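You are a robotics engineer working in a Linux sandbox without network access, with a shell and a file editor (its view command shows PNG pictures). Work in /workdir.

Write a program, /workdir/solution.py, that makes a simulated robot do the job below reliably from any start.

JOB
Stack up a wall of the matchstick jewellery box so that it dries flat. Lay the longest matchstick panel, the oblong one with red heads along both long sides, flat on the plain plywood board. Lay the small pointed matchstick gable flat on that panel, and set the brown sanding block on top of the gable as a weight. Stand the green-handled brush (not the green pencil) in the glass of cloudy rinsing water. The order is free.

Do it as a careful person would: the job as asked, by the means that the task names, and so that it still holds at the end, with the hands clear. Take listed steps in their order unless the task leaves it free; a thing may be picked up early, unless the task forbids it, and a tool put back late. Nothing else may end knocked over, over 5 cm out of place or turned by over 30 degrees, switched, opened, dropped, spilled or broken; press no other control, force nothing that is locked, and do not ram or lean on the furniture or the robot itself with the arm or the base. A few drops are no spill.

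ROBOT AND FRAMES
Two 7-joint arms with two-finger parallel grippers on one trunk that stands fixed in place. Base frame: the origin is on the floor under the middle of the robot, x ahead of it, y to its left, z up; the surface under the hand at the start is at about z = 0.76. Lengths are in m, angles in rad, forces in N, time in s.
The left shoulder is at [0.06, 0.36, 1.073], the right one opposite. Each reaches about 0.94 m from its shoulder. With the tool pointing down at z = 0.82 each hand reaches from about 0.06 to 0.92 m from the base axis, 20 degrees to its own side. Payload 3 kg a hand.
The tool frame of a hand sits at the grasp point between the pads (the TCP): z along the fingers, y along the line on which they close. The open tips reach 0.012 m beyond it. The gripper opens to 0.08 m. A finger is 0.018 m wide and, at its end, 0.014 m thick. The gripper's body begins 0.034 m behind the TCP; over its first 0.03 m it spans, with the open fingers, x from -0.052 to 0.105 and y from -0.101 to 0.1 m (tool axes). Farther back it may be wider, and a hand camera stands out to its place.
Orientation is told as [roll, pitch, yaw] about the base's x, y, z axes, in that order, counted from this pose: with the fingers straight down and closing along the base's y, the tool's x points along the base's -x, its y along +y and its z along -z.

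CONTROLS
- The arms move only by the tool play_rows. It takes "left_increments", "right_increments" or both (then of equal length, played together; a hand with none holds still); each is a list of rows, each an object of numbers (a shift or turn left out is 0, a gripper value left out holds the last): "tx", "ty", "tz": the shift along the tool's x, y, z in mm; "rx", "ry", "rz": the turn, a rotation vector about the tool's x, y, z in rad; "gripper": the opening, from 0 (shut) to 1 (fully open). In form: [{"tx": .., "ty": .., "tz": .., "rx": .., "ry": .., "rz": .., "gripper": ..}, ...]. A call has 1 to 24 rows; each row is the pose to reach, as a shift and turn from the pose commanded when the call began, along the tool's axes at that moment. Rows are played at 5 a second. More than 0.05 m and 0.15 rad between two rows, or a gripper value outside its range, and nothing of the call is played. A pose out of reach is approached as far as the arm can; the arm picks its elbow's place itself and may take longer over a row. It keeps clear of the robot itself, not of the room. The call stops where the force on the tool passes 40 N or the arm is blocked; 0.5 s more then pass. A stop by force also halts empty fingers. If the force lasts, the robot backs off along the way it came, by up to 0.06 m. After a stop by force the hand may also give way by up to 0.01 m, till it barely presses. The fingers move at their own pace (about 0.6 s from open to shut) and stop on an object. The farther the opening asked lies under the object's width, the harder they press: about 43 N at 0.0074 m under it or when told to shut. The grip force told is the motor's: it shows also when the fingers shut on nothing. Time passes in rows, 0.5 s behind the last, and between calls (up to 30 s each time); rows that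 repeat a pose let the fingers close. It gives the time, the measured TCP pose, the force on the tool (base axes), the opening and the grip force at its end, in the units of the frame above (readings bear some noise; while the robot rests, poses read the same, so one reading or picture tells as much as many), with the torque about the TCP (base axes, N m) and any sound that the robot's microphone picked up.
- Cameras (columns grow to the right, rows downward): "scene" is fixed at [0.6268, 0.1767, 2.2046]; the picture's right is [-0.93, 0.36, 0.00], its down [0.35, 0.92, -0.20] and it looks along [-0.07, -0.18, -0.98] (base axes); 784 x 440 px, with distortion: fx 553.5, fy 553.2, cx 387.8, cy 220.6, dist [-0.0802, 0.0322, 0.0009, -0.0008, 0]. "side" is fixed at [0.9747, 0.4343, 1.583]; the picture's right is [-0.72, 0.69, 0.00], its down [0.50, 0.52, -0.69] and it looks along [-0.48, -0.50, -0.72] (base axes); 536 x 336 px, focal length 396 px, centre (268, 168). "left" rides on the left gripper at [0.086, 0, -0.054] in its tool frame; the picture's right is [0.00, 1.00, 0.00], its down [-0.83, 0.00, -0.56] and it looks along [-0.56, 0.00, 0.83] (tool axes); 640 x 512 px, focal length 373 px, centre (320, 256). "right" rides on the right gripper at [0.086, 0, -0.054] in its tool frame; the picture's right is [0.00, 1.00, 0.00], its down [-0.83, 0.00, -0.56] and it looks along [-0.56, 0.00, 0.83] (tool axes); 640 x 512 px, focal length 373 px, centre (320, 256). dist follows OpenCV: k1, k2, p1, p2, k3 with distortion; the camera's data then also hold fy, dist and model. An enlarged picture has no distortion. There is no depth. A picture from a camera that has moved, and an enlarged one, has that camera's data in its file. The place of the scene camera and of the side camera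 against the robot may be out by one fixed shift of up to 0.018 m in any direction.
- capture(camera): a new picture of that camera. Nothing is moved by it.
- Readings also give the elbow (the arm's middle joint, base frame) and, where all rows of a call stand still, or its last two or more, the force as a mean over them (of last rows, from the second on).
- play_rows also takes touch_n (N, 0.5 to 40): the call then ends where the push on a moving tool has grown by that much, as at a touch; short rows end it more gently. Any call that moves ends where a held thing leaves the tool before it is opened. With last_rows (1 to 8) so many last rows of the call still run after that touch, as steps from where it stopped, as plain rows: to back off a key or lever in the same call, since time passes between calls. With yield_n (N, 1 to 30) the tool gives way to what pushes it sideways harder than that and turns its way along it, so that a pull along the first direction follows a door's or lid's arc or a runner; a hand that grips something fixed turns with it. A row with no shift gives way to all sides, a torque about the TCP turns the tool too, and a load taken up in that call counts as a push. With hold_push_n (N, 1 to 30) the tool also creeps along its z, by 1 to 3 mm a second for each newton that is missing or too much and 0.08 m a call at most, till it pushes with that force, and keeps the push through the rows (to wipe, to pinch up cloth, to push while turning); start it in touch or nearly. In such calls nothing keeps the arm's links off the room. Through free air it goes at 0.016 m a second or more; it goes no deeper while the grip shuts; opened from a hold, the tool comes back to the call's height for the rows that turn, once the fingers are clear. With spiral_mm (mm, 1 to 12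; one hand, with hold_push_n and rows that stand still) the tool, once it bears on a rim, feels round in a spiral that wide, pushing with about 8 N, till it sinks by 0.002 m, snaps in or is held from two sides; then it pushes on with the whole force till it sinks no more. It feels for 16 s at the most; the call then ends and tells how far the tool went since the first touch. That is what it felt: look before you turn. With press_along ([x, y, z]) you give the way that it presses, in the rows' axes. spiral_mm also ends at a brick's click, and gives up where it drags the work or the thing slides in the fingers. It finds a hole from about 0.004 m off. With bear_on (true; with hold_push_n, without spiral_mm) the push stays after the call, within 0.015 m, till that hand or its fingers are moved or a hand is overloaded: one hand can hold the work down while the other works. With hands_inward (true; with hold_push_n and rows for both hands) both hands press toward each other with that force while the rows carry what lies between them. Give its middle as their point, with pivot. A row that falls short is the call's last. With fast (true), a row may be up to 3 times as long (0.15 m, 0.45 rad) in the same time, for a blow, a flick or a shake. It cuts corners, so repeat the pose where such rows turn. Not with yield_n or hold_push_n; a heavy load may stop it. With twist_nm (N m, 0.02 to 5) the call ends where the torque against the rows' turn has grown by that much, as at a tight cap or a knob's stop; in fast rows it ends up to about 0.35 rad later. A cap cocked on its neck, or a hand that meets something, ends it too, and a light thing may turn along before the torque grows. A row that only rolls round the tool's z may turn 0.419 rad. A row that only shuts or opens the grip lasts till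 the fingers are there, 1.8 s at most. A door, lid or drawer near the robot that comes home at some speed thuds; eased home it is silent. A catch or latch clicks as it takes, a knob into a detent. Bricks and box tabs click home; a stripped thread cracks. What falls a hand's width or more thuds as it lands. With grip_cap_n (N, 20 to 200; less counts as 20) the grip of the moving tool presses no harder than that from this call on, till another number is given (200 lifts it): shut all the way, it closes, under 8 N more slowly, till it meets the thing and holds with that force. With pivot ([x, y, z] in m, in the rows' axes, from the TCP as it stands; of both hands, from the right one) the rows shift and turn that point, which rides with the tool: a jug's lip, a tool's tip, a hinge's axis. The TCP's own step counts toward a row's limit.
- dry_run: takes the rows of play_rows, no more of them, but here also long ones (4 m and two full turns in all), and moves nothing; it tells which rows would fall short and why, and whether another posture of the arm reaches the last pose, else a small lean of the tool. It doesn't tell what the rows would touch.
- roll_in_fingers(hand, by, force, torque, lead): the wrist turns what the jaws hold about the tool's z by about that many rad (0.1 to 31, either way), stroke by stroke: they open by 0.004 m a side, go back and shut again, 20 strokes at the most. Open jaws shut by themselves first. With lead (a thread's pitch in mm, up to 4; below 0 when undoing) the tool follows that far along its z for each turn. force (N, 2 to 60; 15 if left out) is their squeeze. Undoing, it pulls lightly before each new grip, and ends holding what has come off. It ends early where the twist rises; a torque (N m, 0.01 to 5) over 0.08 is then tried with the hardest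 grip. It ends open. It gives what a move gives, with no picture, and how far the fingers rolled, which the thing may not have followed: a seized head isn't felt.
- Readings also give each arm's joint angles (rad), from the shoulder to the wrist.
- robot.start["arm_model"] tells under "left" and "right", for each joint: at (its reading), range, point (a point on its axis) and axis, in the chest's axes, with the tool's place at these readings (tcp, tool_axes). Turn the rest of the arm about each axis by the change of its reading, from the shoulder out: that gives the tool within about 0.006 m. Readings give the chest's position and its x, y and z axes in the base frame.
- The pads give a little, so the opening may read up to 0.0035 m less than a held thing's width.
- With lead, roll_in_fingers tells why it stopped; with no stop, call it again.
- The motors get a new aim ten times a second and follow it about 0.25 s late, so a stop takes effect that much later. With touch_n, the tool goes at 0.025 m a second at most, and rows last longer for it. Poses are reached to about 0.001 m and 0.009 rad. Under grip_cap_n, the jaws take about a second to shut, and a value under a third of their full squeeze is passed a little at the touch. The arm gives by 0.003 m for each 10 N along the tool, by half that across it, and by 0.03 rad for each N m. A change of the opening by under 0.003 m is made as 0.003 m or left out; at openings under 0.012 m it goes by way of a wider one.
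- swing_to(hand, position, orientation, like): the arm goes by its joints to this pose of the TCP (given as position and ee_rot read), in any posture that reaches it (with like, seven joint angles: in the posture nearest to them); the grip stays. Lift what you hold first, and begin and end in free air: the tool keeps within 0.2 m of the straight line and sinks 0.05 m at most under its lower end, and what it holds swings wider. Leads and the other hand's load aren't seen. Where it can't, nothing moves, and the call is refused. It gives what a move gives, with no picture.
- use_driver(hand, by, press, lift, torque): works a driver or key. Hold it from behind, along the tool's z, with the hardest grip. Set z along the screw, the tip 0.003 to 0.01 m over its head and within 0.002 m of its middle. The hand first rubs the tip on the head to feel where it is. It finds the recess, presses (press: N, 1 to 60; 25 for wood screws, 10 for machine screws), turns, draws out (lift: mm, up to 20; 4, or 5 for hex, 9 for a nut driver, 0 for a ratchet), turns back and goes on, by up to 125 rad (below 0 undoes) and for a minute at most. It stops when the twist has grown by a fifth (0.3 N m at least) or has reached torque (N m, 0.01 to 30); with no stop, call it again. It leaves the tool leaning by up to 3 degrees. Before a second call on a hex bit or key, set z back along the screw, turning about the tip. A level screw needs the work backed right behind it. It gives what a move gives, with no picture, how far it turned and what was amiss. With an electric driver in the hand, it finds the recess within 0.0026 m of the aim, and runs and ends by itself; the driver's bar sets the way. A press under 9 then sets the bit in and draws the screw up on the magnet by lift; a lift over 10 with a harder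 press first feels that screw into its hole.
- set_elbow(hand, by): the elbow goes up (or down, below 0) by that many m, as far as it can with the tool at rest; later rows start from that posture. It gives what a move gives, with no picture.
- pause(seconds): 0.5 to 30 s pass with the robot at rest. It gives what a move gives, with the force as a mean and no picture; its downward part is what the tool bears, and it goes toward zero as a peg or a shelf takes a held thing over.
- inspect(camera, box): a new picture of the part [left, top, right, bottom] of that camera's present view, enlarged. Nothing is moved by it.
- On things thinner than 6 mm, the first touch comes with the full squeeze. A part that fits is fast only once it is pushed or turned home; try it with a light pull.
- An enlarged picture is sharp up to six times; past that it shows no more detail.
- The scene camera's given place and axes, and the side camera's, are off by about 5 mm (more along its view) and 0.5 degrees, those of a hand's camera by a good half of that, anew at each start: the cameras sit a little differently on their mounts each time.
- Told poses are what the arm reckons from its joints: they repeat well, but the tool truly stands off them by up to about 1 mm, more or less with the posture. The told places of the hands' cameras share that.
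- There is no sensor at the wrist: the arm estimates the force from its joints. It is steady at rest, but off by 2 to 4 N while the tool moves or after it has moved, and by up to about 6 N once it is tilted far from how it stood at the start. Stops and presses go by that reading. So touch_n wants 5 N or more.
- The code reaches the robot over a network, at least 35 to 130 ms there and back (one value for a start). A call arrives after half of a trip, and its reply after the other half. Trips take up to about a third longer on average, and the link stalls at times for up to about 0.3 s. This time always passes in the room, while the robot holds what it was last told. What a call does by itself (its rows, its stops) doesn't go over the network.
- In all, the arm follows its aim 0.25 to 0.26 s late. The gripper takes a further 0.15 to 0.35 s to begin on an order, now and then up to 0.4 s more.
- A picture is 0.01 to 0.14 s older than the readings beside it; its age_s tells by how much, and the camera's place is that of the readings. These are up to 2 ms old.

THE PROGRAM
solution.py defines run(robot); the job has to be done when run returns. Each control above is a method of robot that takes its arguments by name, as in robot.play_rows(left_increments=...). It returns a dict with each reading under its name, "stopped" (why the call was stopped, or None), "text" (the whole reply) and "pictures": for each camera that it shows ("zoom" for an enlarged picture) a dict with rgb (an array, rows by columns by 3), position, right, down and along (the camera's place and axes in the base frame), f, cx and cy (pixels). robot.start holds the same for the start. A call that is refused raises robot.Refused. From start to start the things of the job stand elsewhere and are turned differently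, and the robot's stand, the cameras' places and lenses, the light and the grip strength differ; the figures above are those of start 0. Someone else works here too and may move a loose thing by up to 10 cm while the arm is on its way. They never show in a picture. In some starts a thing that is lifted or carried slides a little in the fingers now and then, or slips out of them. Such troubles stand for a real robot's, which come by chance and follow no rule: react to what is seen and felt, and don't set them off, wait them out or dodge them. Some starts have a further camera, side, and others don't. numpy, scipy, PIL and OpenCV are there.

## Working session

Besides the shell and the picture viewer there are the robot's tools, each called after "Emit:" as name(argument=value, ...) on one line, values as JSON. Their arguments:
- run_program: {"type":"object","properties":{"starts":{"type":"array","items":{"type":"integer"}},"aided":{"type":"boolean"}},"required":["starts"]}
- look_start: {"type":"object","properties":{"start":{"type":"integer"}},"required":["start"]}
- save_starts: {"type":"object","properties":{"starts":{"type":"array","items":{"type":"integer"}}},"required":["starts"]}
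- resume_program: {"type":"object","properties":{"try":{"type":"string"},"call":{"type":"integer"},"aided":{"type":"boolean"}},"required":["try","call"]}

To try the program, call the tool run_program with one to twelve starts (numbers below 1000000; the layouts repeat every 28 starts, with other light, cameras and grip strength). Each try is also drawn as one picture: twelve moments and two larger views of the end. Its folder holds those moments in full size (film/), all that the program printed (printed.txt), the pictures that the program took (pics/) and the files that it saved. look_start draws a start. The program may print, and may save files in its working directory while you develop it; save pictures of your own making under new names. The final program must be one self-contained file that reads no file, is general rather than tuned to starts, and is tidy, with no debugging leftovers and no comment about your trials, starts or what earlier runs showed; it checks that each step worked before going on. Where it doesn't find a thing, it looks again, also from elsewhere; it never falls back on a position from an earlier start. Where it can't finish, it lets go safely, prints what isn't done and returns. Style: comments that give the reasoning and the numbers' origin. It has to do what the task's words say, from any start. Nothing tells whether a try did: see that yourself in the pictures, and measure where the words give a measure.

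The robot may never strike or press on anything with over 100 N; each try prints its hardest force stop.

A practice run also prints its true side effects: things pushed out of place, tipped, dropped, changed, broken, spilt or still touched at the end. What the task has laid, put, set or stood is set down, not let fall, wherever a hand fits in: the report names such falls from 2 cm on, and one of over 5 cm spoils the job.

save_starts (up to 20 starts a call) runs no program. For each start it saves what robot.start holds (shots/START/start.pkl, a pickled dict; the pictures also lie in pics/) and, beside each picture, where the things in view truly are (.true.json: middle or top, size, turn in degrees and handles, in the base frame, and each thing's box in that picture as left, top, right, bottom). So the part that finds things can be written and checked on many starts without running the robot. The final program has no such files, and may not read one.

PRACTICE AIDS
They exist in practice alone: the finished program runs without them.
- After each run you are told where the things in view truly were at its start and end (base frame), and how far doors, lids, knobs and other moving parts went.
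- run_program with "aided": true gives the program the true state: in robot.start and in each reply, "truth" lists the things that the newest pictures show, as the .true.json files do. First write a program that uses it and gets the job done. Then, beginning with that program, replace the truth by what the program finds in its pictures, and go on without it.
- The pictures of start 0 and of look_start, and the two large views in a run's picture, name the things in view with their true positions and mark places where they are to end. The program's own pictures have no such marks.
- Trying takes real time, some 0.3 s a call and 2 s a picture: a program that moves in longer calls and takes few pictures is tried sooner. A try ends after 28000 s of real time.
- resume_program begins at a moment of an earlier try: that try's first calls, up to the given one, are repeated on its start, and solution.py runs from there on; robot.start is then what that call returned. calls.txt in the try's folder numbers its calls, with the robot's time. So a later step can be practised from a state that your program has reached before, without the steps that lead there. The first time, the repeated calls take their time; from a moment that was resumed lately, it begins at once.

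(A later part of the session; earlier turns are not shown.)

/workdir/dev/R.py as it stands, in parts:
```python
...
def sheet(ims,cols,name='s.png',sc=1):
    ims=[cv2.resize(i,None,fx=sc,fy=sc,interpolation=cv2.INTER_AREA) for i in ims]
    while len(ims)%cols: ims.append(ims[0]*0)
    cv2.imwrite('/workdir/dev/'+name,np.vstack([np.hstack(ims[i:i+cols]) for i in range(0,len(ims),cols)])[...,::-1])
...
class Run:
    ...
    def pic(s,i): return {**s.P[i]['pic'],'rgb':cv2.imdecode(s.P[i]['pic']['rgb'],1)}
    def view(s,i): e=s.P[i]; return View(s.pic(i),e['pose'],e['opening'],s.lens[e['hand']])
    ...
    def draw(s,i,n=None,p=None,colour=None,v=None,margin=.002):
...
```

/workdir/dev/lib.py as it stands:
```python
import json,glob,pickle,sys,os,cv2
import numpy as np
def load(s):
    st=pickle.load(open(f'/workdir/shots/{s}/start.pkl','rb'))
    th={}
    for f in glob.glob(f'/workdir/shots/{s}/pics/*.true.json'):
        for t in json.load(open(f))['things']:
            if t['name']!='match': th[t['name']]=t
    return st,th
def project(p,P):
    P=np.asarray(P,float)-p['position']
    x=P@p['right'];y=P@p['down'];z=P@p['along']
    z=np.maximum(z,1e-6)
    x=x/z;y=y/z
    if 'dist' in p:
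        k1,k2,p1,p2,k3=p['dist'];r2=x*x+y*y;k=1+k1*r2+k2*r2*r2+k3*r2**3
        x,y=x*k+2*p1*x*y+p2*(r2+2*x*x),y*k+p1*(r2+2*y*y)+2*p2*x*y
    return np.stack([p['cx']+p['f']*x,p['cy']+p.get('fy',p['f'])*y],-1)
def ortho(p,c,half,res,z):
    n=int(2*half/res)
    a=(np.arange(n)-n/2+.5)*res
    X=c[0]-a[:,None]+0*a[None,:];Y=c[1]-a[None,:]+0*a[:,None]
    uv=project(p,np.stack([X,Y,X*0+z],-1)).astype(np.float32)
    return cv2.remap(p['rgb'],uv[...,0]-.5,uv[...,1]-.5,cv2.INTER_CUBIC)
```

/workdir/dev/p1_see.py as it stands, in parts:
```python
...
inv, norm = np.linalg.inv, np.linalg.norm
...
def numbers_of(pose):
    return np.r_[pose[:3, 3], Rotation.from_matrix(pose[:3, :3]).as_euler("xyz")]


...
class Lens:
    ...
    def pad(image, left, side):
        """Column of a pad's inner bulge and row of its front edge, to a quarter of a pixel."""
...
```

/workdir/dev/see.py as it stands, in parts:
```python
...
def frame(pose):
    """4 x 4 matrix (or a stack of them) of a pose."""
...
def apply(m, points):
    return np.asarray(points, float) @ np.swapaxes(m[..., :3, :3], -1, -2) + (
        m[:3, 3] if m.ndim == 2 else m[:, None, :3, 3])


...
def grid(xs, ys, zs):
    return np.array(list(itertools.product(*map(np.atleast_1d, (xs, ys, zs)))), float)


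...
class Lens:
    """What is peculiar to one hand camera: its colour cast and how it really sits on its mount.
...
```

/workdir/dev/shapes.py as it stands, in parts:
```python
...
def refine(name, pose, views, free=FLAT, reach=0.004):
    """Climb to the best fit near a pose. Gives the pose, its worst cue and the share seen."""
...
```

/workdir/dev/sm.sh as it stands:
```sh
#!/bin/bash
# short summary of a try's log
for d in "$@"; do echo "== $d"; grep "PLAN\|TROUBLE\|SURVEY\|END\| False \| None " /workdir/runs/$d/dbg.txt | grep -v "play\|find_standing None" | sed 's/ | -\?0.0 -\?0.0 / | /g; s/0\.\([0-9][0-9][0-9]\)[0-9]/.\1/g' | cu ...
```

```bash
cd /workdir; cat dev/debug.py dev/R.py dev/ed.py; ls runs/010_start20; dev/sm.sh 010_start20; tail -30 runs/010_start20/calls.txt | cut -c1-250; cat runs/010_start20/printed.txt
```

```text
# ---- practice-only hooks -----------------------------------------------------------------------
import pickle, time as _time
np.set_printoptions(suppress=True, linewidth=200, precision=3)
_LOG = open("dbg.txt", "w")
_STATE = dict(n=0, truth={}, t=0)
_NM = dict(board=('plywood base', 0), panel=('long matchstick panel', 5.3), gable=('matchstick gable', 12.4 - 90),
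           block=('sanding block', 0), brush=('glue brush', 0), glass=('rinsing glass', 0))
_PICS = []
def _p(*a):
    print("%6.1f" % _STATE["t"], *a, file=_LOG, flush=True)
def _f(pose):
    n = numbers_of(pose); return "[%.4f %.4f %.4f | %.1f %.1f %.1f]" % (*n[:3], *np.degrees(n[3:]))
def _wrap(cls, name, before=None, after=None):
    f = getattr(cls, name)
    def g(*a, **k):
        if before: before(*a, **k)
        r = f(*a, **k)
        if after: after(r, *a, **k)
        return r
    setattr(cls, name, g)
def _upd(r, arm, reply):
    _STATE["t"] = reply.get("time", 0); _STATE["F"] = reply.get(arm.name + "_contact_force"); _STATE["g"] = reply.get(arm.name + "_grasp_force")
_wrap(Arm, "update", after=_upd)
def _play(r, arm, poses, opening=None, **o):
    if r or o.get("grip_cap_n") or (len(poses) == 7 and norm(poses[0] - poses[-1]) == 0):
        _p("  play", arm.name, _f(arm.pose), "op %.4f" % arm.opening, _STATE["g"], _STATE["F"], o, (r or "")[:20] if "as much as was asked" in (r or "") else r)
_wrap(Arm, "play", after=_play)
def _picture(arm):
    reply = arm.robot.capture(camera=arm.name); pic = reply["pictures"][arm.name]
    _STATE["n"] += 1
    for t in reply.get("truth") or []: _STATE["truth"][t["name"]] = t
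    _PICS.append(dict(pic={**pic, "rgb": cv2.imencode(".png", pic["rgb"])[1]}, pose=arm.pose, opening=arm.opening, hand=arm.name, truth=dict(_STATE["truth"]), things=dict(_STATE["job"].things)))
    _p("  picture", _STATE["n"] - 1, arm.name, _f(arm.pose))
    return pic, arm.pose, arm.opening
Arm.picture = _picture
def _tr(name):
    t = _STATE["truth"].get(_NM[name][0])
    return "" if not t else "true %s yaw %.0f tilt %s" % (t["centre"], t["yaw"] + _NM[name][1], t.get("tilt"))
_fit = Job.fit
def _fit2(job, name, pose, view, free=FLAT):
    r = _fit(job, name, pose, view, free); _STATE["fit"] = (pose, r)
    if free == (0, 2): _p("  glass from the side", (r[0] - pose)[:3, 3] * 1000, r[1], r[2])
    return r
Job.fit = _fit2
def _chk(r, job, name, view, free=FLAT, slack=0):
    old, (pose, fit, seen) = _STATE["fit"]
    d = numbers_of(inv(old) @ pose)
    if r or slack != 0.012: _p("  check", name, r, _f(pose), "d", np.r_[d[:3] * 1000, np.degrees(d[3:])].round(1), fit.round(2), seen.round(2), _tr(name))
_wrap(Job, "check", after=_chk)
_wrap(Job, "find", after=lambda r, job, name, views: _p("  find", name, None if r is None else _f(r), _tr(name)))
_wrap(Job, "find_standing", after=lambda r, job, views: _p("  find_standing", None if r is None else _f(r), _tr("brush")))
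_wrap(Job, "plan", after=lambda r, job, name, o: _p("PLAN", name, None if r is None else "%.2f %s grip %s goal %s" % (r.cost, r.arm.name, _f(r.grip), _f(r.goal))))
_wrap(Job, "route", after=lambda r, job, g: _p("  route", *[_f(p) for p in r]))
def _held(job):
    t = _STATE["truth"].get(_NM[job.held.name][0])
    if not t: return ""
    m = apply(inv(job.held.arm.pose), t["centre"]) * 1000
    return "HELD %s mid %s yaw %.0f tilt %s op %.4f" % (job.held.name, m.round(0), np.degrees(wrap(np.radians(t["yaw"] + _NM[job.held.name][1]) - numbers_of(job.held.arm.pose)[5], np.pi)), t.get("tilt"), job.held.arm.opening)
def _vw(r, arm):
    job = _STATE["job"]
    if job.held: _p("  ", _held(job))
_wrap(Arm, "view", after=_vw)
_wrap(Job, "regrip", after=lambda r, job: _p("  grip", _f(job.held.grip), _tr(job.held.name) if job.held.name == "brush" else "", _f(job.things[job.held.name]) if job.held.name == "brush" else ""))
_wrap(Job, "pick", after=lambda r, job, plan: _p("  grip", _f(job.held.grip), _held(job)))
_wrap(Job, "survey", before=lambda job: _p("SURVEY"), after=lambda r, job: _p("  undone", job.undone(), "clutter", len(job.clutter), [a.lens.shift.round(4) for a in job.arms]))
_wrap(Arm, "reaches", after=lambda r, arm, poses: None if r else _p("  not reached", arm.name, _f(poses[1]), _f(poses[-1])))
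_wrap(Job, "__init__", after=lambda r, job, robot: _STATE.update(job=job))
def _trouble(self, *a):
    Exception.__init__(self, *a); _p("TROUBLE", *a)
Trouble.__init__ = _trouble
_run = run
def run(robot):
    try:
        _run(robot)
    finally:
        _p("END cpu %.0f" % _time.process_time())
        pickle.dump(dict(pics=_PICS, clutter=_STATE["job"].clutter.astype(np.float32)), open("log.pkl", "wb"))
import sys,glob,pickle
exec(open('/workdir/dev/core.py').read())
np.set_printoptions(suppress=True,linewidth=200,precision=3,legacy='1.25')
def sheet(ims,cols,name='s.png',sc=1):
    ims=[cv2.resize(i,None,fx=sc,fy=sc,interpolation=cv2.INTER_AREA) for i in ims]
    while len(ims)%cols: ims.append(ims[0]*0)
    cv2.imwrite('/workdir/dev/'+name,np.vstack([np.hstack(ims[i:i+cols]) for i in range(0,len(ims),cols)])[...,::-1])
NM=dict(board=('plywood base',0),panel=('long matchstick panel',5.3),gable=('matchstick gable',12.4-90),block=('sanding block',0),brush=('glue brush',0),glass=('rinsing glass',0))
class Run:
    def __init__(s,d):
        s.log=pickle.load(open(glob.glob(f'/workdir/runs/{d}/log.pkl')[0],'rb')); s.P=s.log['pics']
        s.lens={h:Lens([s.pic(i) for i in [i for i,e in enumerate(s.P) if e['hand']==h][:4]]) for h in ('left','right')}
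    def pic(s,i): return {**s.P[i]['pic'],'rgb':cv2.imdecode(s.P[i]['pic']['rgb'],1)}
    def view(s,i): e=s.P[i]; return View(s.pic(i),e['pose'],e['opening'],s.lens[e['hand']])
    def truth(s,i,n):
        k,dy=NM[n];t=s.P[i]['truth'].get(k) or s.P[7]['truth'][k]; m=frame(*t['centre'][:2],.76,yaw=np.radians(t['yaw']+dy))
        return m@frame(-0.003,-0.004) if n=='gable' else m
    def draw(s,i,n=None,p=None,colour=None,v=None,margin=.002):
        v=v or s.view(i); im=s.pic(i)['rgb'].copy() if colour is None else np.dstack([(v.maps[colour]*200).astype(np.uint8)]*3)
        cv2.drawContours(im,cv2.findContours((v.clear<.5).astype(np.uint8),cv2.RETR_LIST,1)[0],-1,(0,80,255),1)
        if n:
            if p is None: p=s.P[i+1]['things'][n]
            for c,a,b in cues(n,margin,8,apply(inv(p),v.eye),p[2,3]<.762):
                for pts,col in ((a,(0,255,255)),(b,(255,0,255))):
                    if pts is None: continue
                    for u in v.project(apply(p,pts)): cv2.circle(im,tuple(np.clip(u,-9999,9999).round().astype(int).tolist()),1,col,-1)
        cv2.putText(im,str(i),(5,25),0,.8,(255,0,0),2)
        return im
def watch(r): return [k for k,e in enumerate(r.P) if abs(abs(np.degrees(numbers_of(e['pose'])[5]))-90)<35 and e['pose'][2,3]>1.03]
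def surveys(r):
    "lists of picture indices, one per survey"
    out=[]
    for k,e in enumerate(r.P):
        n=numbers_of(e['pose'])
        if e['hand']=='right' and norm(n[:3]-(.45,-.56,1.15))<.01: out.append(list(range(k,k+8)))
    return out
def sub(f,a,b):
    s=open(f).read(); assert s.count(a)==1,(f,a,s.count(a)); open(f,'w').write(s.replace(a,b))
def between(f,a,b,new):
    s=open(f).read(); assert s.count(a)==1,(f,a,s.count(a)); i=s.index(a); j=s.index(b,i) if b else len(s); open(f,'w').write(s[:i]+new+s[j:])
calls.txt
dbg.txt
film.png
log.pkl
printed.txt
solution.py
== 010_start20
   0.0 SURVEY
  54.3 PLAN panel 0.11 left grip [.020 .000 .012 | 180.0] goal [.448 -.292 .764 | 99.6]
  77.4 TROUBLE the left arm was stopped: stopped in row 7 (left hand): the held thing left the tool; the commanded pose is now the measured one
  88.8 SURVEY
 131.4 PLAN panel 0.22 right grip [-.020 .000 .012 | 0.0] goal [.448 -.292 .764 | 99.6]
 169.6 PLAN gable 1.01 right grip [.000 .007 .012 | 0.0] goal [.452 -.291 .769 | 99.6]
 181.9   check gable False [.816 -.174 .760 | 104.9] d [0. 0. 0. 0. 0. 0.] [0. 0. 0.] [1. 1. 1.] true [0.834, -0.088, 0.762] yaw -257 tilt 0
 181.9   find gable None true [0.834, -0.088, 0.762] yaw -257 tilt 0
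 181.9 TROUBLE the gable is no longer where it was
 193.4 SURVEY
 231.6 PLAN gable None
 231.6 PLAN gable None
 231.6 PLAN brush 1.55 right grip [-.060 .000 .013 | 0.0 8.6 180.0] goal [.421 -.478 .856 | 0.0 62.0 -30.0]
 262.3 TROUBLE the right arm does not get where it should
 263.0 TROUBLE the right arm does not get where it should
 268.6 TROUBLE the right arm does not get where it should
 268.6 END cpu 24
109 208.2 s play_rows
110 208.2 s capture
111 211.2 s play_rows
112 211.2 s capture
113 214.2 s play_rows
114 214.2 s capture
115 216.6 s play_rows
116 216.6 s capture
117 220.6 s play_rows
118 229.1 s play_rows
119 229.2 s capture
120 231.6 s play_rows
121 232.3 s dry_run
122 236.9 s play_rows
123 238.4 s play_rows
124 238.4 s capture
125 243.2 s play_rows
126 243.3 s capture
127 244.5 s play_rows
128 247.6 s play_rows
129 248.3 s play_rows
130 250.9 s play_rows
131 250.9 s capture
132 255.5 s play_rows
133 260.1 s play_rows
134 262.3 s play_rows
135 263.0 s play_rows
136 265.5 s play_rows
137 267.6 s play_rows
138 268.6 s play_rows
Trying again: the left arm was stopped: stopped in row 7 (left hand): the held thing left the tool; the commanded pose is now the measured one.
Trying again: the gable is no longer where it was.
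Trying again: the right arm does not get where it should.
Giving up: the right arm does not get where it should.
Not done: the gable is not on the panel; the sanding block is not on the gable; the brush does not stand in the glass.
```

```bash
cd /workdir; sed -n '/181.9 TROUBLE/,$p' runs/010_start20/dbg.txt | cut -c1-260; cat dev/ik.py
```

```text
 181.9 TROUBLE the gable is no longer where it was
 183.9   play right [0.8094 -0.1773 0.7901 | 0.1 -0.1 104.8] op 0.0660 0.1 [1.9, -0.4, -1.5] {} None
 193.4 SURVEY
 194.5   picture 30 right [0.4499 -0.5592 1.1498 | -0.3 25.8 -0.0]
 197.5   picture 31 right [0.6808 -0.4210 1.1505 | 0.6 17.4 0.1]
 200.5   picture 32 right [0.6602 -0.1395 1.1487 | -0.1 14.2 -0.3]
 202.9   picture 33 right [0.4801 -0.1407 1.1495 | -0.1 25.5 -0.0]
 208.2   picture 34 left [0.4500 0.5594 1.1501 | 0.1 25.7 0.0]
 211.2   picture 35 left [0.6798 0.4204 1.1501 | -0.1 17.5 0.1]
 214.2   picture 36 left [0.6601 0.1401 1.1498 | 0.0 14.0 0.2]
 216.6   picture 37 left [0.4797 0.1404 1.1502 | 0.1 25.6 0.0]
 220.6   check glass True [0.4455 -0.4925 0.7600 | 0.0 0.0 0.0] d [-0.5  0.   0.   0.   0.   0. ] [0.91 1.   0.56] [1. 1. 1.] true [0.446, -0.492, 0.803] yaw -24 tilt 0
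 220.6   find_standing None true [0.715, -0.222, 0.764] yaw -112 tilt 0
 220.6   find brush [0.7146 -0.2220 0.7600 | 0.0 0.0 -112.3] true [0.715, -0.222, 0.764] yaw -112 tilt 0
 220.6   check block True [0.4804 0.3100 0.7600 | 0.0 0.0 10.5] d [ 0.   0.5  0.   0.   0.  -1. ] [1. 1. 1.] [0.62 0.5  0.58] true [0.482, 0.311, 0.775] yaw -169 tilt 0
 220.6   find gable [0.8373 -0.0922 0.7600 | 0.0 0.0 103.1] true [0.834, -0.088, 0.762] yaw -257 tilt 0
 220.6   check panel True [0.4490 -0.2929 0.7640 | 0.0 0.0 99.6] d [-1.2 -0.3  0.   0.   0.   0. ] [0.99 0.98 1.  ] [1. 1. 1.] true [0.448, -0.291, 0.767] yaw -80 tilt 0
 229.1   picture 38 right [0.4664 -0.4917 0.9799 | 0.0 17.5 0.0]
 229.1   check glass True [0.4463 -0.4922 0.7600 | 0.0 0.0 0.0] d [0.2 0.3 0.  0.  0.  0. ] [1.   1.   0.87] [1. 1. 1.] true [0.446, -0.492, 0.803] yaw -24 tilt 0
 231.6   undone ['gable', 'block', 'brush'] clutter 86744 [array([-0.001, -0.004, -0.002]), array([ 0.001,  0.003, -0.007])]
 231.6 PLAN gable None
 231.6 PLAN gable None
 231.6 PLAN brush 1.55 right grip [-0.0600 0.0000 0.0137 | 0.0 8.6 180.0] goal [0.4217 -0.4781 0.8562 | 0.0 62.0 -30.0]
 238.4   picture 39 right [0.7377 -0.1665 0.8943 | -0.1 8.3 67.9]
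 238.4   check brush True [0.7150 -0.2208 0.7600 | 0.0 0.0 -112.2] d [-1.3  0.   0.   0.   0.   0.2] [0.97 1.   0.  ] [1.   0.33 0.  ] true [0.715, -0.222, 0.764] yaw -112 tilt 0
 243.2   picture 40 right [0.7378 -0.1652 0.7940 | 0.2 8.6 67.6]
 243.2   check brush True [0.7155 -0.2210 0.7600 | 0.0 0.0 -112.0] d [0.  0.5 0.  0.  0.  0.2] [1. 1.] [0.88 0.33] true [0.715, -0.222, 0.764] yaw -112 tilt 0
 247.6   play right [0.7376 -0.1652 0.7733 | 0.1 8.6 68.1] op 0.0203 0.1 [-0.5, -0.3, 0.5] {'touch_n': 5} stopped in row 13 (r
 250.9   play right [0.7376 -0.1651 0.7734 | -0.2 9.0 68.0] op 0.0047 20.6 [0.5, 0.9, -1.0] {'grip_cap_n': 40} None
 250.9   picture 41 right [0.7376 -0.1651 0.7734 | -0.2 9.0 68.0]
 250.9   check brush True [0.7151 -0.2192 0.7600 | 0.0 0.0 -112.0] d [-1.5 -1.   0.   0.   0.   0. ] [1. 1.] [0.56 0.33] true [0.714, -0.222, 0.764] yaw -112 tilt 0
 250.9   grip [-0.0586 0.0006 0.0134 | -0.2 9.0 -180.0] HELD brush mid [-59.   1. -19.] yaw -0 tilt 0 op 0.0047
 260.1   route [0.7376 -0.1651 0.8034 | -0.2 9.0 68.0] [0.5257 -0.2669 1.0053 | -0.2 -22.0 109.0] [0.3917 -0.4601 1.0053 | -0.2 -53.0 150.0]
 262.3 TROUBLE the right arm does not get where it should
 262.3   route [0.7380 -0.1662 0.8036 | -0.3 8.8 68.1] [0.7380 -0.1669 0.8036 | -0.2 9.0 68.0] [0.7380 -0.1669 0.8036 | -0.2 9.0 68.0]
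 263.0 TROUBLE the right arm does not get where it should
 265.5   play right [0.7382 -0.1662 0.7734 | -0.2 8.7 68.0] op 0.0047 20.9 [1.3, -1.8, -0.7] {'touch_n': 5} stopped in row 10 (r
 267.6   play right [0.7382 -0.1662 0.7735 | -0.2 8.7 68.1] op 0.0198 0.2 [1.2, -1.7, -0.6] {} None
 268.6 TROUBLE the right arm does not get where it should
 268.6 END cpu 24
from lib import *
from see import *
from scipy.optimize import least_squares
st,_=load(0)
M=st['arm_model']
def fk(h,q):
    m=M[h]; T=np.eye(4)
    for at_,ax,p,a in zip(m['at'],m['axis'],m['point'],q):
        R=Rotation.from_rotvec(np.array(ax)*(a-at_)).as_matrix(); p=np.array(p)
        X=np.eye(4);X[:3,:3]=R;X[:3,3]=p-R@p;T=T@X
    E=np.eye(4);E[:3,3]=m['tcp'];E[:3,:3]=np.array(m['tool_axes']).T
    T=T@E;T[:3,3]+=st['chest position'];return T
def ik(h,poses):
    q=np.array(M[h]['at']);cur=pose_of(fk(h,q)@TOOL)
    for pose in poses:
      for f in np.linspace(0,1,12)[1:]:
        G=frame(cur+(np.array(pose)-cur)*f)@TOOL
        def res(x):
            T=fk(h,x);return np.r_[T[:3,3]-G[:3,3],.3*Rotation.from_matrix(T[:3,:3]@G[:3,:3].T).as_rotvec(),.003*(x-q),.003*x[2]]
        q=least_squares(res,q).x
      cur=np.array(pose)
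    return q.round(2),np.linalg.norm(res(q)[:6]).round(4)
if __name__=='__main__':
    np.set_printoptions(suppress=True,precision=3,linewidth=200)
    for h in ('right','left'):
        for k in ('at','range','point','axis','tcp'): print(h,k,np.array(M[h][k]).round(3).tolist())
    for p in ([.5,-.3,.78,0,0,0],[.5,-.3,.78,0,0,1],[.7,.1,.78,0,0,0],[.35,-.25,.9,0,1.05,0],[.55,-.42,.9,0,1.05,0],[.3,-.48,.9,0,1.05,0],[.4,-.06,.9,0,1.05,0],[.4,-.45,.9,0,-.6,0],[.35,-.45,.9,0,-.6,3.14],[.4,-.3,.9,0,1.05,.8]):print('R',p,*ik('right',[p]))
    for p in ([.5,.3,.78,0,0,0],[.5,.3,.78,0,0,1],[.45,-.05,1.06,0,-.55,-1.57],[.35,.2,1.06,0,-.55,-1.57],[.4,.56,1.15,0,.45,0]):print('L',p,*ik('left',[p]))
```

View /workdir/runs/010_start20/film.png

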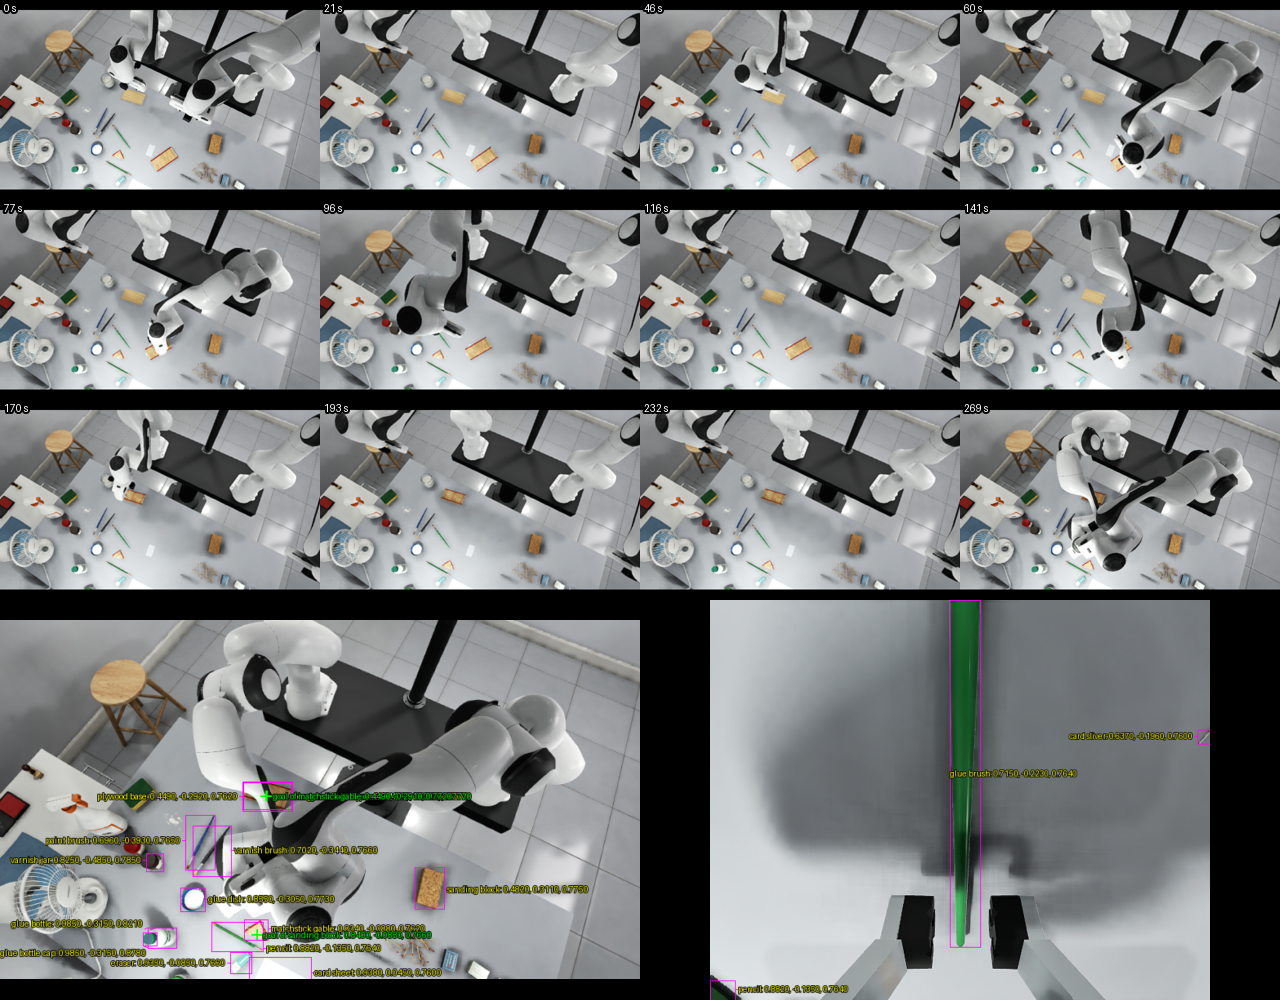

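```bash
cd /workdir; ls shots | tr '\n' ' '; cat dev/lib.py; dev/sm.sh 010_start19 010_start10 010_start9
```

```text
0 1 10 11 12 13 14 15 16 17 18 19 2 20 21 22 23 24 25 26 27 28 29 3 30 31 32 33 34 35 36 37 38 39 4 5 6 7 8 9 import json,glob,pickle,sys,os,cv2
import numpy as np
def load(s):
    st=pickle.load(open(f'/workdir/shots/{s}/start.pkl','rb'))
    th={}
    for f in glob.glob(f'/workdir/shots/{s}/pics/*.true.json'):
        for t in json.load(open(f))['things']:
            if t['name']!='match': th[t['name']]=t
    return st,th
def project(p,P):
    P=np.asarray(P,float)-p['position']
    x=P@p['right'];y=P@p['down'];z=P@p['along']
    z=np.maximum(z,1e-6)
    x=x/z;y=y/z
    if 'dist' in p:
        k1,k2,p1,p2,k3=p['dist'];r2=x*x+y*y;k=1+k1*r2+k2*r2*r2+k3*r2**3
        x,y=x*k+2*p1*x*y+p2*(r2+2*x*x),y*k+p1*(r2+2*y*y)+2*p2*x*y
    return np.stack([p['cx']+p['f']*x,p['cy']+p.get('fy',p['f'])*y],-1)
def ortho(p,c,half,res,z):
    n=int(2*half/res)
    a=(np.arange(n)-n/2+.5)*res
    X=c[0]-a[:,None]+0*a[None,:];Y=c[1]-a[None,:]+0*a[:,None]
    uv=project(p,np.stack([X,Y,X*0+z],-1)).astype(np.float32)
    return cv2.remap(p['rgb'],uv[...,0]-.5,uv[...,1]-.5,cv2.INTER_CUBIC)
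== 010_start19
   0.0 SURVEY
  59.9 PLAN panel 1.88 left grip [.050 .000 .012 | 180.0] goal [.481 -.078 .764 | -13.5]
  77.0 TROUBLE a finger has come down on something beside the panel
  85.7 SURVEY
 135.3 PLAN panel 2.02 left grip [.050 .000 .013 | 0.0 -4.6 180.0] goal [.481 -.078 .764 | -13.5]
 194.2 PLAN gable 1.03 right grip [.000 .007 .012 | 0.0] goal [.482 -.081 .769 | 46.3]
 200.9   check gable False [.788 -.107 .760 | 11.6] d [ 2.  -2.8  0.   0.   0.  -0.8] [0.95 0.95 0.38] [1. 1. 1.] true [0.79, -0.104, 0.762] yaw 11 ti
 200.9   find gable None true [0.79, -0.104, 0.762] yaw 11 tilt 0
 200.9 TROUBLE the gable is no longer where it was
 209.7 SURVEY
 250.2 PLAN gable 1.18 right grip [.000 .007 .012 | 180.0] goal [.476 -.079 .769 | -73.7]
 302.3 PLAN block 0.06 left grip [.000 .000 .020 | 180.0] goal [.478 -.078 .772 | 105.5]
 350.8 PLAN brush 0.37 right grip [-.050 .000 .012 | 0.0] goal [.416 -.209 .856 | 0.0 62.0 0.0]
 404.8 SURVEY
 437.3   find brush None true [0.416, -0.212, 0.846] yaw 3 tilt 55
 478.0 END cpu 43
== 010_start10
   0.0 SURVEY
  59.5 PLAN panel 0.14 right grip [-.020 .000 .012 | 0.0] goal [.504 -.030 .764 | 131.9]
  98.4 PLAN gable 6.33 right grip [.000 .007 .012 | 180.0] goal [.501 -.033 .769 | -49.1]
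  98.4 PLAN brush 0.26 right grip [-.060 .000 .012 | 0.0] goal [.368 -.430 .856 | 0.0 62.0 0.0]
 159.2 PLAN gable 6.33 right grip [.000 .007 .012 | 180.0] goal [.501 -.033 .769 | -49.1]
 172.2   check gable False [.820 -.227 .760 | -148.8] d [-0. -0.  0.  0.  0.  0.] [0. 0. 0.] [1. 1. 1.] true [0.76, -0.152, 0.762] yaw -151 tilt 0
 172.2   find gable None true [0.76, -0.152, 0.762] yaw -151 tilt 0
 172.2 TROUBLE the gable is no longer where it was
 181.3 SURVEY
 209.3 PLAN gable 0.70 right grip [.000 .007 .013 | 0.0 4.6 180.0] goal [.501 -.033 .769 | -49.1]
 251.9 PLAN block 0.24 right grip [.000 .000 .020 | 0.0] goal [.501 -.033 .772 | 131.3]
 296.4 SURVEY
 334.6 END cpu 20
== 010_start9
   0.0 SURVEY
  61.8 PLAN panel 0.05 right grip [-.020 .000 .012 | 0.0] goal [.384 -.043 .764 | 83.3]
 101.8 PLAN gable 0.03 right grip [.000 .007 .012 | 0.0] goal [.387 -.043 .769 | 83.5]
 139.6 PLAN block 0.05 right grip [.000 .000 .020 | 0.0] goal [.388 -.035 .772 | 85.4]
 161.1 TROUBLE the right arm was stopped: stopped in row 4 (right hand): the held thing left the tool; the commanded pose is now the measured one
 172.6 SURVEY
 213.8 PLAN block 0.06 left grip [.000 .000 .020 | 180.0] goal [.388 -.035 .772 | 85.4]
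 260.8 PLAN brush 1.37 right grip [-.040 .000 .013 | 0.0 8.6 180.0] goal [.561 -.232 .856 | 0.0 62.0 180.0]
 285.4   check brush None [.691 -.268 .760 | 3.1] d [-1.   0.3  0.   0.   0.  -0. ] [0.96 0.  ] [0.56 0.  ] true [0.695, -0.268, 0.764] yaw 3 tilt 0
 335.0 SURVEY
 370.1 END cpu 21
```

```bash
cd /workdir; sed -n '/59.9 PLAN/,/ 85.7 SURVEY/p' runs/010_start19/dbg.txt | cut -c1-260; sed -n '/135.3 PLAN/,/209.7 SURVEY/p' runs/010_start19/dbg.txt | cut -c1-260; sed -n '/404.8 SURVEY/,$p' runs/010_start19/dbg.txt | grep -v picture | cut -c1-200
```

```text
  59.9 PLAN panel 1.88 left grip [0.0500 0.0000 0.0125 | 0.0 0.0 180.0] goal [0.4811 -0.0782 0.7640 | 0.0 0.0 -13.5]
  67.2   picture 10 left [0.7095 0.1768 0.8933 | 0.1 -0.2 -32.8]
  67.2   check panel True [0.7482 0.1503 0.7600 | 0.0 0.0 148.6] d [2.7 0.3 0.  0.  0.  1.5] [1.   0.98 1.   1.  ] [1. 1. 1. 1.] true [0.748, 0.149, 0.763] yaw -32 tilt 0
  72.1   picture 11 left [0.7058 0.1765 0.7909 | 0.1 -0.2 -31.8]
  72.1   check panel True [0.7499 0.1507 0.7600 | 0.0 0.0 148.1] d [-1.3 -1.2  0.   0.   0.  -0.6] [0.98 1.   1.   1.  ] [0.88 0.5  1.   0.5 ] true [0.748, 0.149, 0.763] yaw -32 tilt 0
  75.8   play left [0.7067 0.1772 0.7780 | 0.1 -0.2 -31.8] op 0.0800 0.2 [0.5, -2.3, 1.2] {'touch_n': 5} stopped in row 9 (le
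  77.0   play left [0.7073 0.1770 0.7766 | -0.1 0.3 -31.8] op 0.0800 0.0 [0.0, -1.1, -1.7] {'touch_n': 5} stopped in row 4 (le
  77.0 TROUBLE a finger has come down on something beside the panel
  79.0   play left [0.7075 0.1769 0.7770 | -0.1 0.2 -31.8] op 0.0800 0.1 [0.0, -1.1, -1.6] {} None
  85.7 SURVEY
 135.3 PLAN panel 2.02 left grip [0.0500 0.0000 0.0132 | 0.0 -4.6 180.0] goal [0.4816 -0.0783 0.7640 | 0.0 0.0 -13.5]
 142.8   picture 22 left [0.7060 0.1779 0.8930 | -0.2 -4.5 -31.7]
 142.8   check panel True [0.7500 0.1505 0.7600 | 0.0 0.0 147.7] d [-2.   0.   0.   0.   0.  -0.6] [1.   0.98 1.   0.98] [1. 1. 1. 1.] true [0.749, 0.149, 0.763] yaw -33 tilt 0
 147.8   picture 23 left [0.7083 0.1771 0.7921 | 0.0 -4.9 -32.1]
 147.8   check panel True [0.7511 0.1495 0.7600 | 0.0 0.0 148.1] d [-1.5  0.2  0.   0.   0.   0.4] [1.   0.92 1.   0.96] [1. 1. 1. 1.] true [0.749, 0.149, 0.763] yaw -33 tilt 0
 152.2   play left [0.7083 0.1756 0.7732 | -0.0 -4.5 -32.1] op 0.0800 0.1 [0.6, 0.3, 0.1] {'touch_n': 5} stopped in row 12 (l
 155.3   play left [0.7083 0.1757 0.7732 | -0.0 -4.5 -32.1] op 0.0756 18.1 [0.4, 0.3, 0.0] {'grip_cap_n': 20} None
 155.3   picture 24 left [0.7083 0.1757 0.7732 | -0.0 -4.5 -32.1]
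 155.3   check panel True [0.7492 0.1507 0.7600 | 0.0 0.0 149.6] d [2.2 0.  0.  0.  0.  1.5] [0.97 0.75 1.   1.  ] [0.62 0.5  1.   0.5 ] true [0.75, 0.149, 0.763] yaw -33 tilt 0
 155.3   grip [0.0479 -0.0009 0.0132 | 0.0 -4.5 178.2] HELD panel mid [ 49.  -0. -14.] yaw -1 tilt 0 op 0.0756
 155.3   route [0.7083 0.1757 0.8332 | -0.0 -4.5 -32.1] [0.5088 -0.0851 0.8332 | 0.0 -4.5 164.8] [0.5280 -0.0904 0.8332 | 0.0 -4.5 164.8]
 170.6   picture 25 left [0.5088 -0.0849 0.8330 | -0.1 -4.3 164.7]
 170.6    HELD panel mid [ 47.  -1. -15.] yaw -0 tilt 0 op 0.0756
 170.6   check panel True [0.4645 -0.0729 0.8196 | 0.1 -0.6 -15.7] d [ 2.   0.3 -0.   0.  -0.4 -2.1] [1. 1. 1.] [0.62 0.5  1.  ] true [0.463, -0.071, 0.822] yaw 164 tilt 0
 170.6   grip [0.0460 0.0005 0.0129 | 0.0 -4.9 -179.6]  
 170.6   check board True [0.4802 -0.0788 0.7600 | 0.0 0.0 167.1] d [1.3 0.8 0.  0.  0.  0.6] [1. 1. 1.] [0.5 0.5 0.5] true [0.481, -0.078, 0.762] yaw -13 tilt 0
 176.2   play left [0.5273 -0.0892 0.7776 | 0.1 -4.7 166.7] op 0.0756 18.4 [0.3, -1.8, -1.3] {'touch_n': 5} stopped in row 6 (le
 178.4   play left [0.5273 -0.0892 0.7776 | 0.1 -4.7 166.7] op 0.0800 0.0 [0.3, -1.8, -1.5] {} None
 180.2   picture 26 left [0.5272 -0.0890 0.8879 | 0.1 -4.7 166.7]
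 180.2   check panel True [0.4800 -0.0785 0.7640 | 0.0 0.0 -13.7] d [-1.5 -0.5  0.   0.   0.  -0.2] [1. 1. 1.] [1. 1. 1.] true [0.481, -0.077, 0.767] yaw 166 tilt 0
 194.2 PLAN gable 1.03 right grip [0.0000 0.0073 0.0125 | 0.0 0.0 0.0] goal [0.4829 -0.0812 0.7690 | 0.0 0.0 46.3]
 200.9   picture 27 right [0.7844 -0.0970 0.8930 | 0.1 -0.2 12.7]
 200.9   check gable False [0.7885 -0.1070 0.7600 | 0.0 0.0 11.6] d [ 2.  -2.8  0.   0.   0.  -0.8] [0.95 0.95 0.38] [1. 1. 1.] true [0.79, -0.104, 0.762] yaw 11 tilt 0
 200.9   find gable None true [0.79, -0.104, 0.762] yaw 11 tilt 0
 200.9 TROUBLE the gable is no longer where it was
 203.0   play right [0.7844 -0.0971 0.8930 | 0.1 -0.2 12.7] op 0.0660 0.0 [-0.9, -0.1, 0.8] {} None
 209.7 SURVEY
 404.8 SURVEY
 437.3   check glass True [0.4448 -0.2095 0.7600 | 0.0 0.0 0.0] d [-0.3 -0.5  0.   0.   0.   0. ] [0.92 0.87 0.75] [1. 1. 1.] true [0.444, -0.209, 0.803] yaw -71 tilt 0
 437.3   find_standing None true [0.416, -0.212, 0.846] yaw 3 tilt 55
 437.3   find brush None true [0.416, -0.212, 0.846] yaw 3 tilt 55
 437.3   check block True [0.4824 -0.0786 0.7720 | 0.0 0.0 106.9] d [-2.2 -2.5  0.   0.   0.   1. ] [0.66 0.95] [1. 1.] true [0.479, -0.078, 0.787] yaw 106 tilt 0
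 478.0   check glass True [0.4440 -0.2097 0.7600 | 0.0 0.0 0.0] d [-1.  -0.8  0.   0.   0.   0. ] [0.64 0.87 0.88] [1. 1. 1.] true [0.444, -0.209, 0.803] yaw -71 tilt 0
 478.0   find_standing [0.4147 -0.2111 0.8438 | 0.0 54.0 4.0] true [0.416, -0.212, 0.846] yaw 3 tilt 55
 478.0   check block True [0.4785 -0.0790 0.7720 | 0.0 0.0 107.4] d [-1.6  1.4  0.   0.   0.   1.6] [0.59 1.  ] [1. 1.] true [0.479, -0.078, 0.787] yaw 106 tilt 0
 478.0   undone [] clutter 97608 [array([-0.001,  0.003,  0.002]), array([-0.001, -0.001,  0.004])]
 478.0 END cpu 43
```

```bash
cd /workdir/dev; cat > t16.py <<'E'
from R import *
r=Run('010_start19')
ims=[r.draw(11,'panel'),r.draw(23,'panel'),r.draw(27,'gable',r.P[27]['things']['gable']),r.draw(27,'gable',r.P[27]['things']['gable'],colour='warm')]
sheet(ims,2)
print([ (k,v['centre'],v['yaw']) for k,v in r.P[11]['truth'].items() if 'panel' in k])
print([ (k,v['centre'],v['yaw']) for k,v in r.P[16]['truth'].items() if 'panel' in k])
E
python t16.py
```

```text
Traceback (most recent call last):
  File "/workdir/dev/t16.py", line 3, in <module>
    ims=[r.draw(11,'panel'),r.draw(23,'panel'),r.draw(27,'gable',r.P[27]['things']['gable']),r.draw(27,'gable',r.P[27]['things']['gable'],colour='warm')]
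         ~~~~~~^^^^^^^^^^^^
  File "/workdir/dev/R.py", line 22, in draw
    if p is None: p=s.P[i+1]['things'][n]
                    ~~~~~~~~~~~~~~~~~~^^^
KeyError: 'panel'
```

View /workdir/dev/s.png

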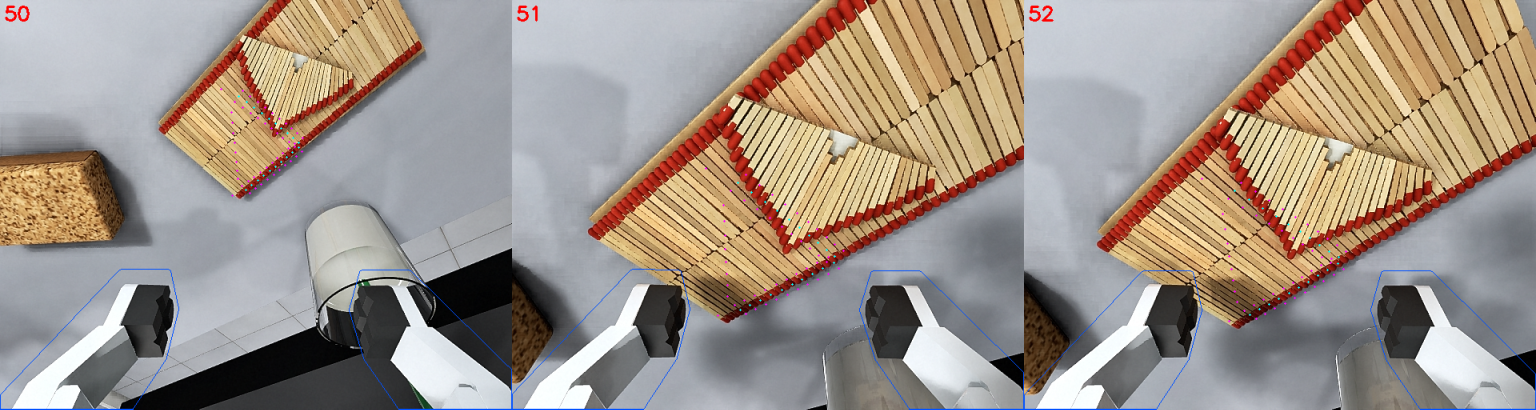

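```bash
cd /workdir/dev; cat > t16.py <<'E'
from R import *
r=Run('010_start19')
ims=[r.draw(11,'panel',frame(.7499,.1507,.76,yaw=np.radians(148.1))),r.draw(23,'panel'),r.draw(27,'gable',r.P[27]['things']['gable']),r.draw(27,'gable',r.P[27]['things']['gable'],colour='warm')]
sheet(ims,2)
print([ (k,v['centre'],v['yaw']) for k,v in r.P[11]['truth'].items() if 'panel' in k])
print([ (k,v['centre'],v['yaw']) for k,v in r.P[16]['truth'].items() if 'panel' in k])
print(r.lens['left'].shift,r.lens['left'].roll)
E
python t16.py
```

```text
[('long matchstick panel', [0.748, 0.149, 0.763], -37.0)]
[('long matchstick panel', [0.749, 0.149, 0.763], -38.0)]
[-0.001 -0.001  0.004] -0.0007246376811594203
```

View /workdir/dev/s.png

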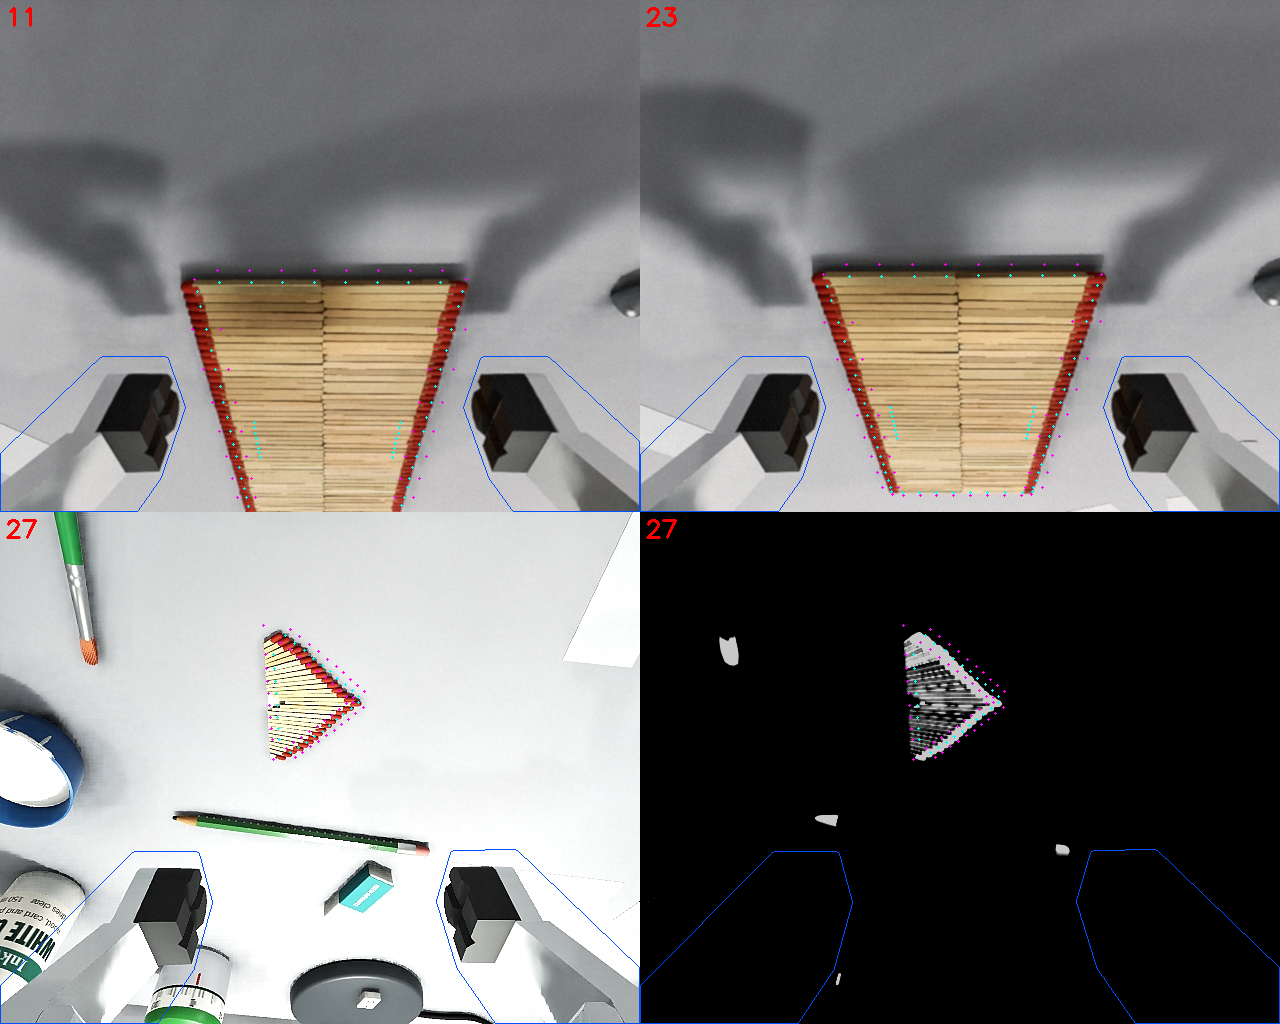

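```bash
cd /workdir/dev; cat > t16.py <<'E'
from R import *
np.set_printoptions(precision=5)
r=Run('010_start19')
L=r.lens['left'];print(L.shift,L.roll)
idx=[i for i,e in enumerate(r.P) if e['hand']=='left'][:4]
br=np.max([r.pic(i)['rgb'].max(2) for i in idx],0)
print([Lens.pad(br,l,s) for l,s in ((70,1),(410,-1))], r.pic(idx[0])['cx'],r.pic(idx[0])['f'])
for i in (10,11,23,24):
    print(i,[Lens.pad(r.pic(i)['rgb'].max(2),l,s) for l,s in ((70,1),(410,-1))],r.P[i]['opening'])
ims=[]
for im in (np.dstack([br]*3),r.pic(11)['rgb']):
    for l in (120,430):
        c=cv2.resize(im[360:460,l:l+100],None,fx=4,fy=4,interpolation=cv2.INTER_NEAREST)
        for k in range(0,100,10): cv2.line(c,(k*4,0),(k*4,8),(255,0,0));cv2.putText(c,str(l+k),(k*4,20),0,.35,(255,0,0))
        ims.append(c)
sheet(ims,4)
v=r.view(11); h=r.P[11]['pose']
print(v.project(apply(h,[(0,0,0),(0,.04,0),(0,-.04,0),(-.024,0,-.027),(0.1,0,-.027)])))
p=frame(.7499,.1507,.76,yaw=np.radians(148.1))
for k in range(3):
    p,f,s=refine('panel',p,v); print(numbers_of(inv(h)@p))
print(v.project(apply(p,grid((-.074,0,.074),(-.0377,0,.0377),.004))))
E
python t16.py
```

```text
[-0.0014  -0.0008   0.00396] -0.0007246376811594203
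[(178.75, 374.0), (471.75, 373.75)] 320.0 373.0
10 [(178.75, 374.0), (471.75, 373.75)] 0.08
11 [(178.75, 374.0), (471.75, 373.75)] 0.08
23 [(178.75, 374.0), (471.75, 373.75)] 0.08
24 [(184.0, 362.5), (470.25, 359.0)] 0.0756
[[325.10077 429.30753]
 [492.54147 429.30875]
 [157.56429 429.3063 ]
 [324.60107 280.17358]
 [322.33676 497.93362]]
[ 0.05099  0.00125 -0.03106  0.00201 -0.003    3.13983]
[ 0.05099  0.00125 -0.03106  0.00201 -0.003    3.13983]
[ 0.05099  0.00125 -0.03106  0.00201 -0.003    3.13983]
[[401.61383 520.79584]
 [324.39523 520.9276 ]
 [247.07146 521.05963]
 [426.5471  437.5691 ]
 [326.30518 437.66672]
 [225.88596 437.7645 ]
 [472.6669  283.62204]
 [329.84015 283.5673 ]
 [186.65309 283.5124 ]]
```

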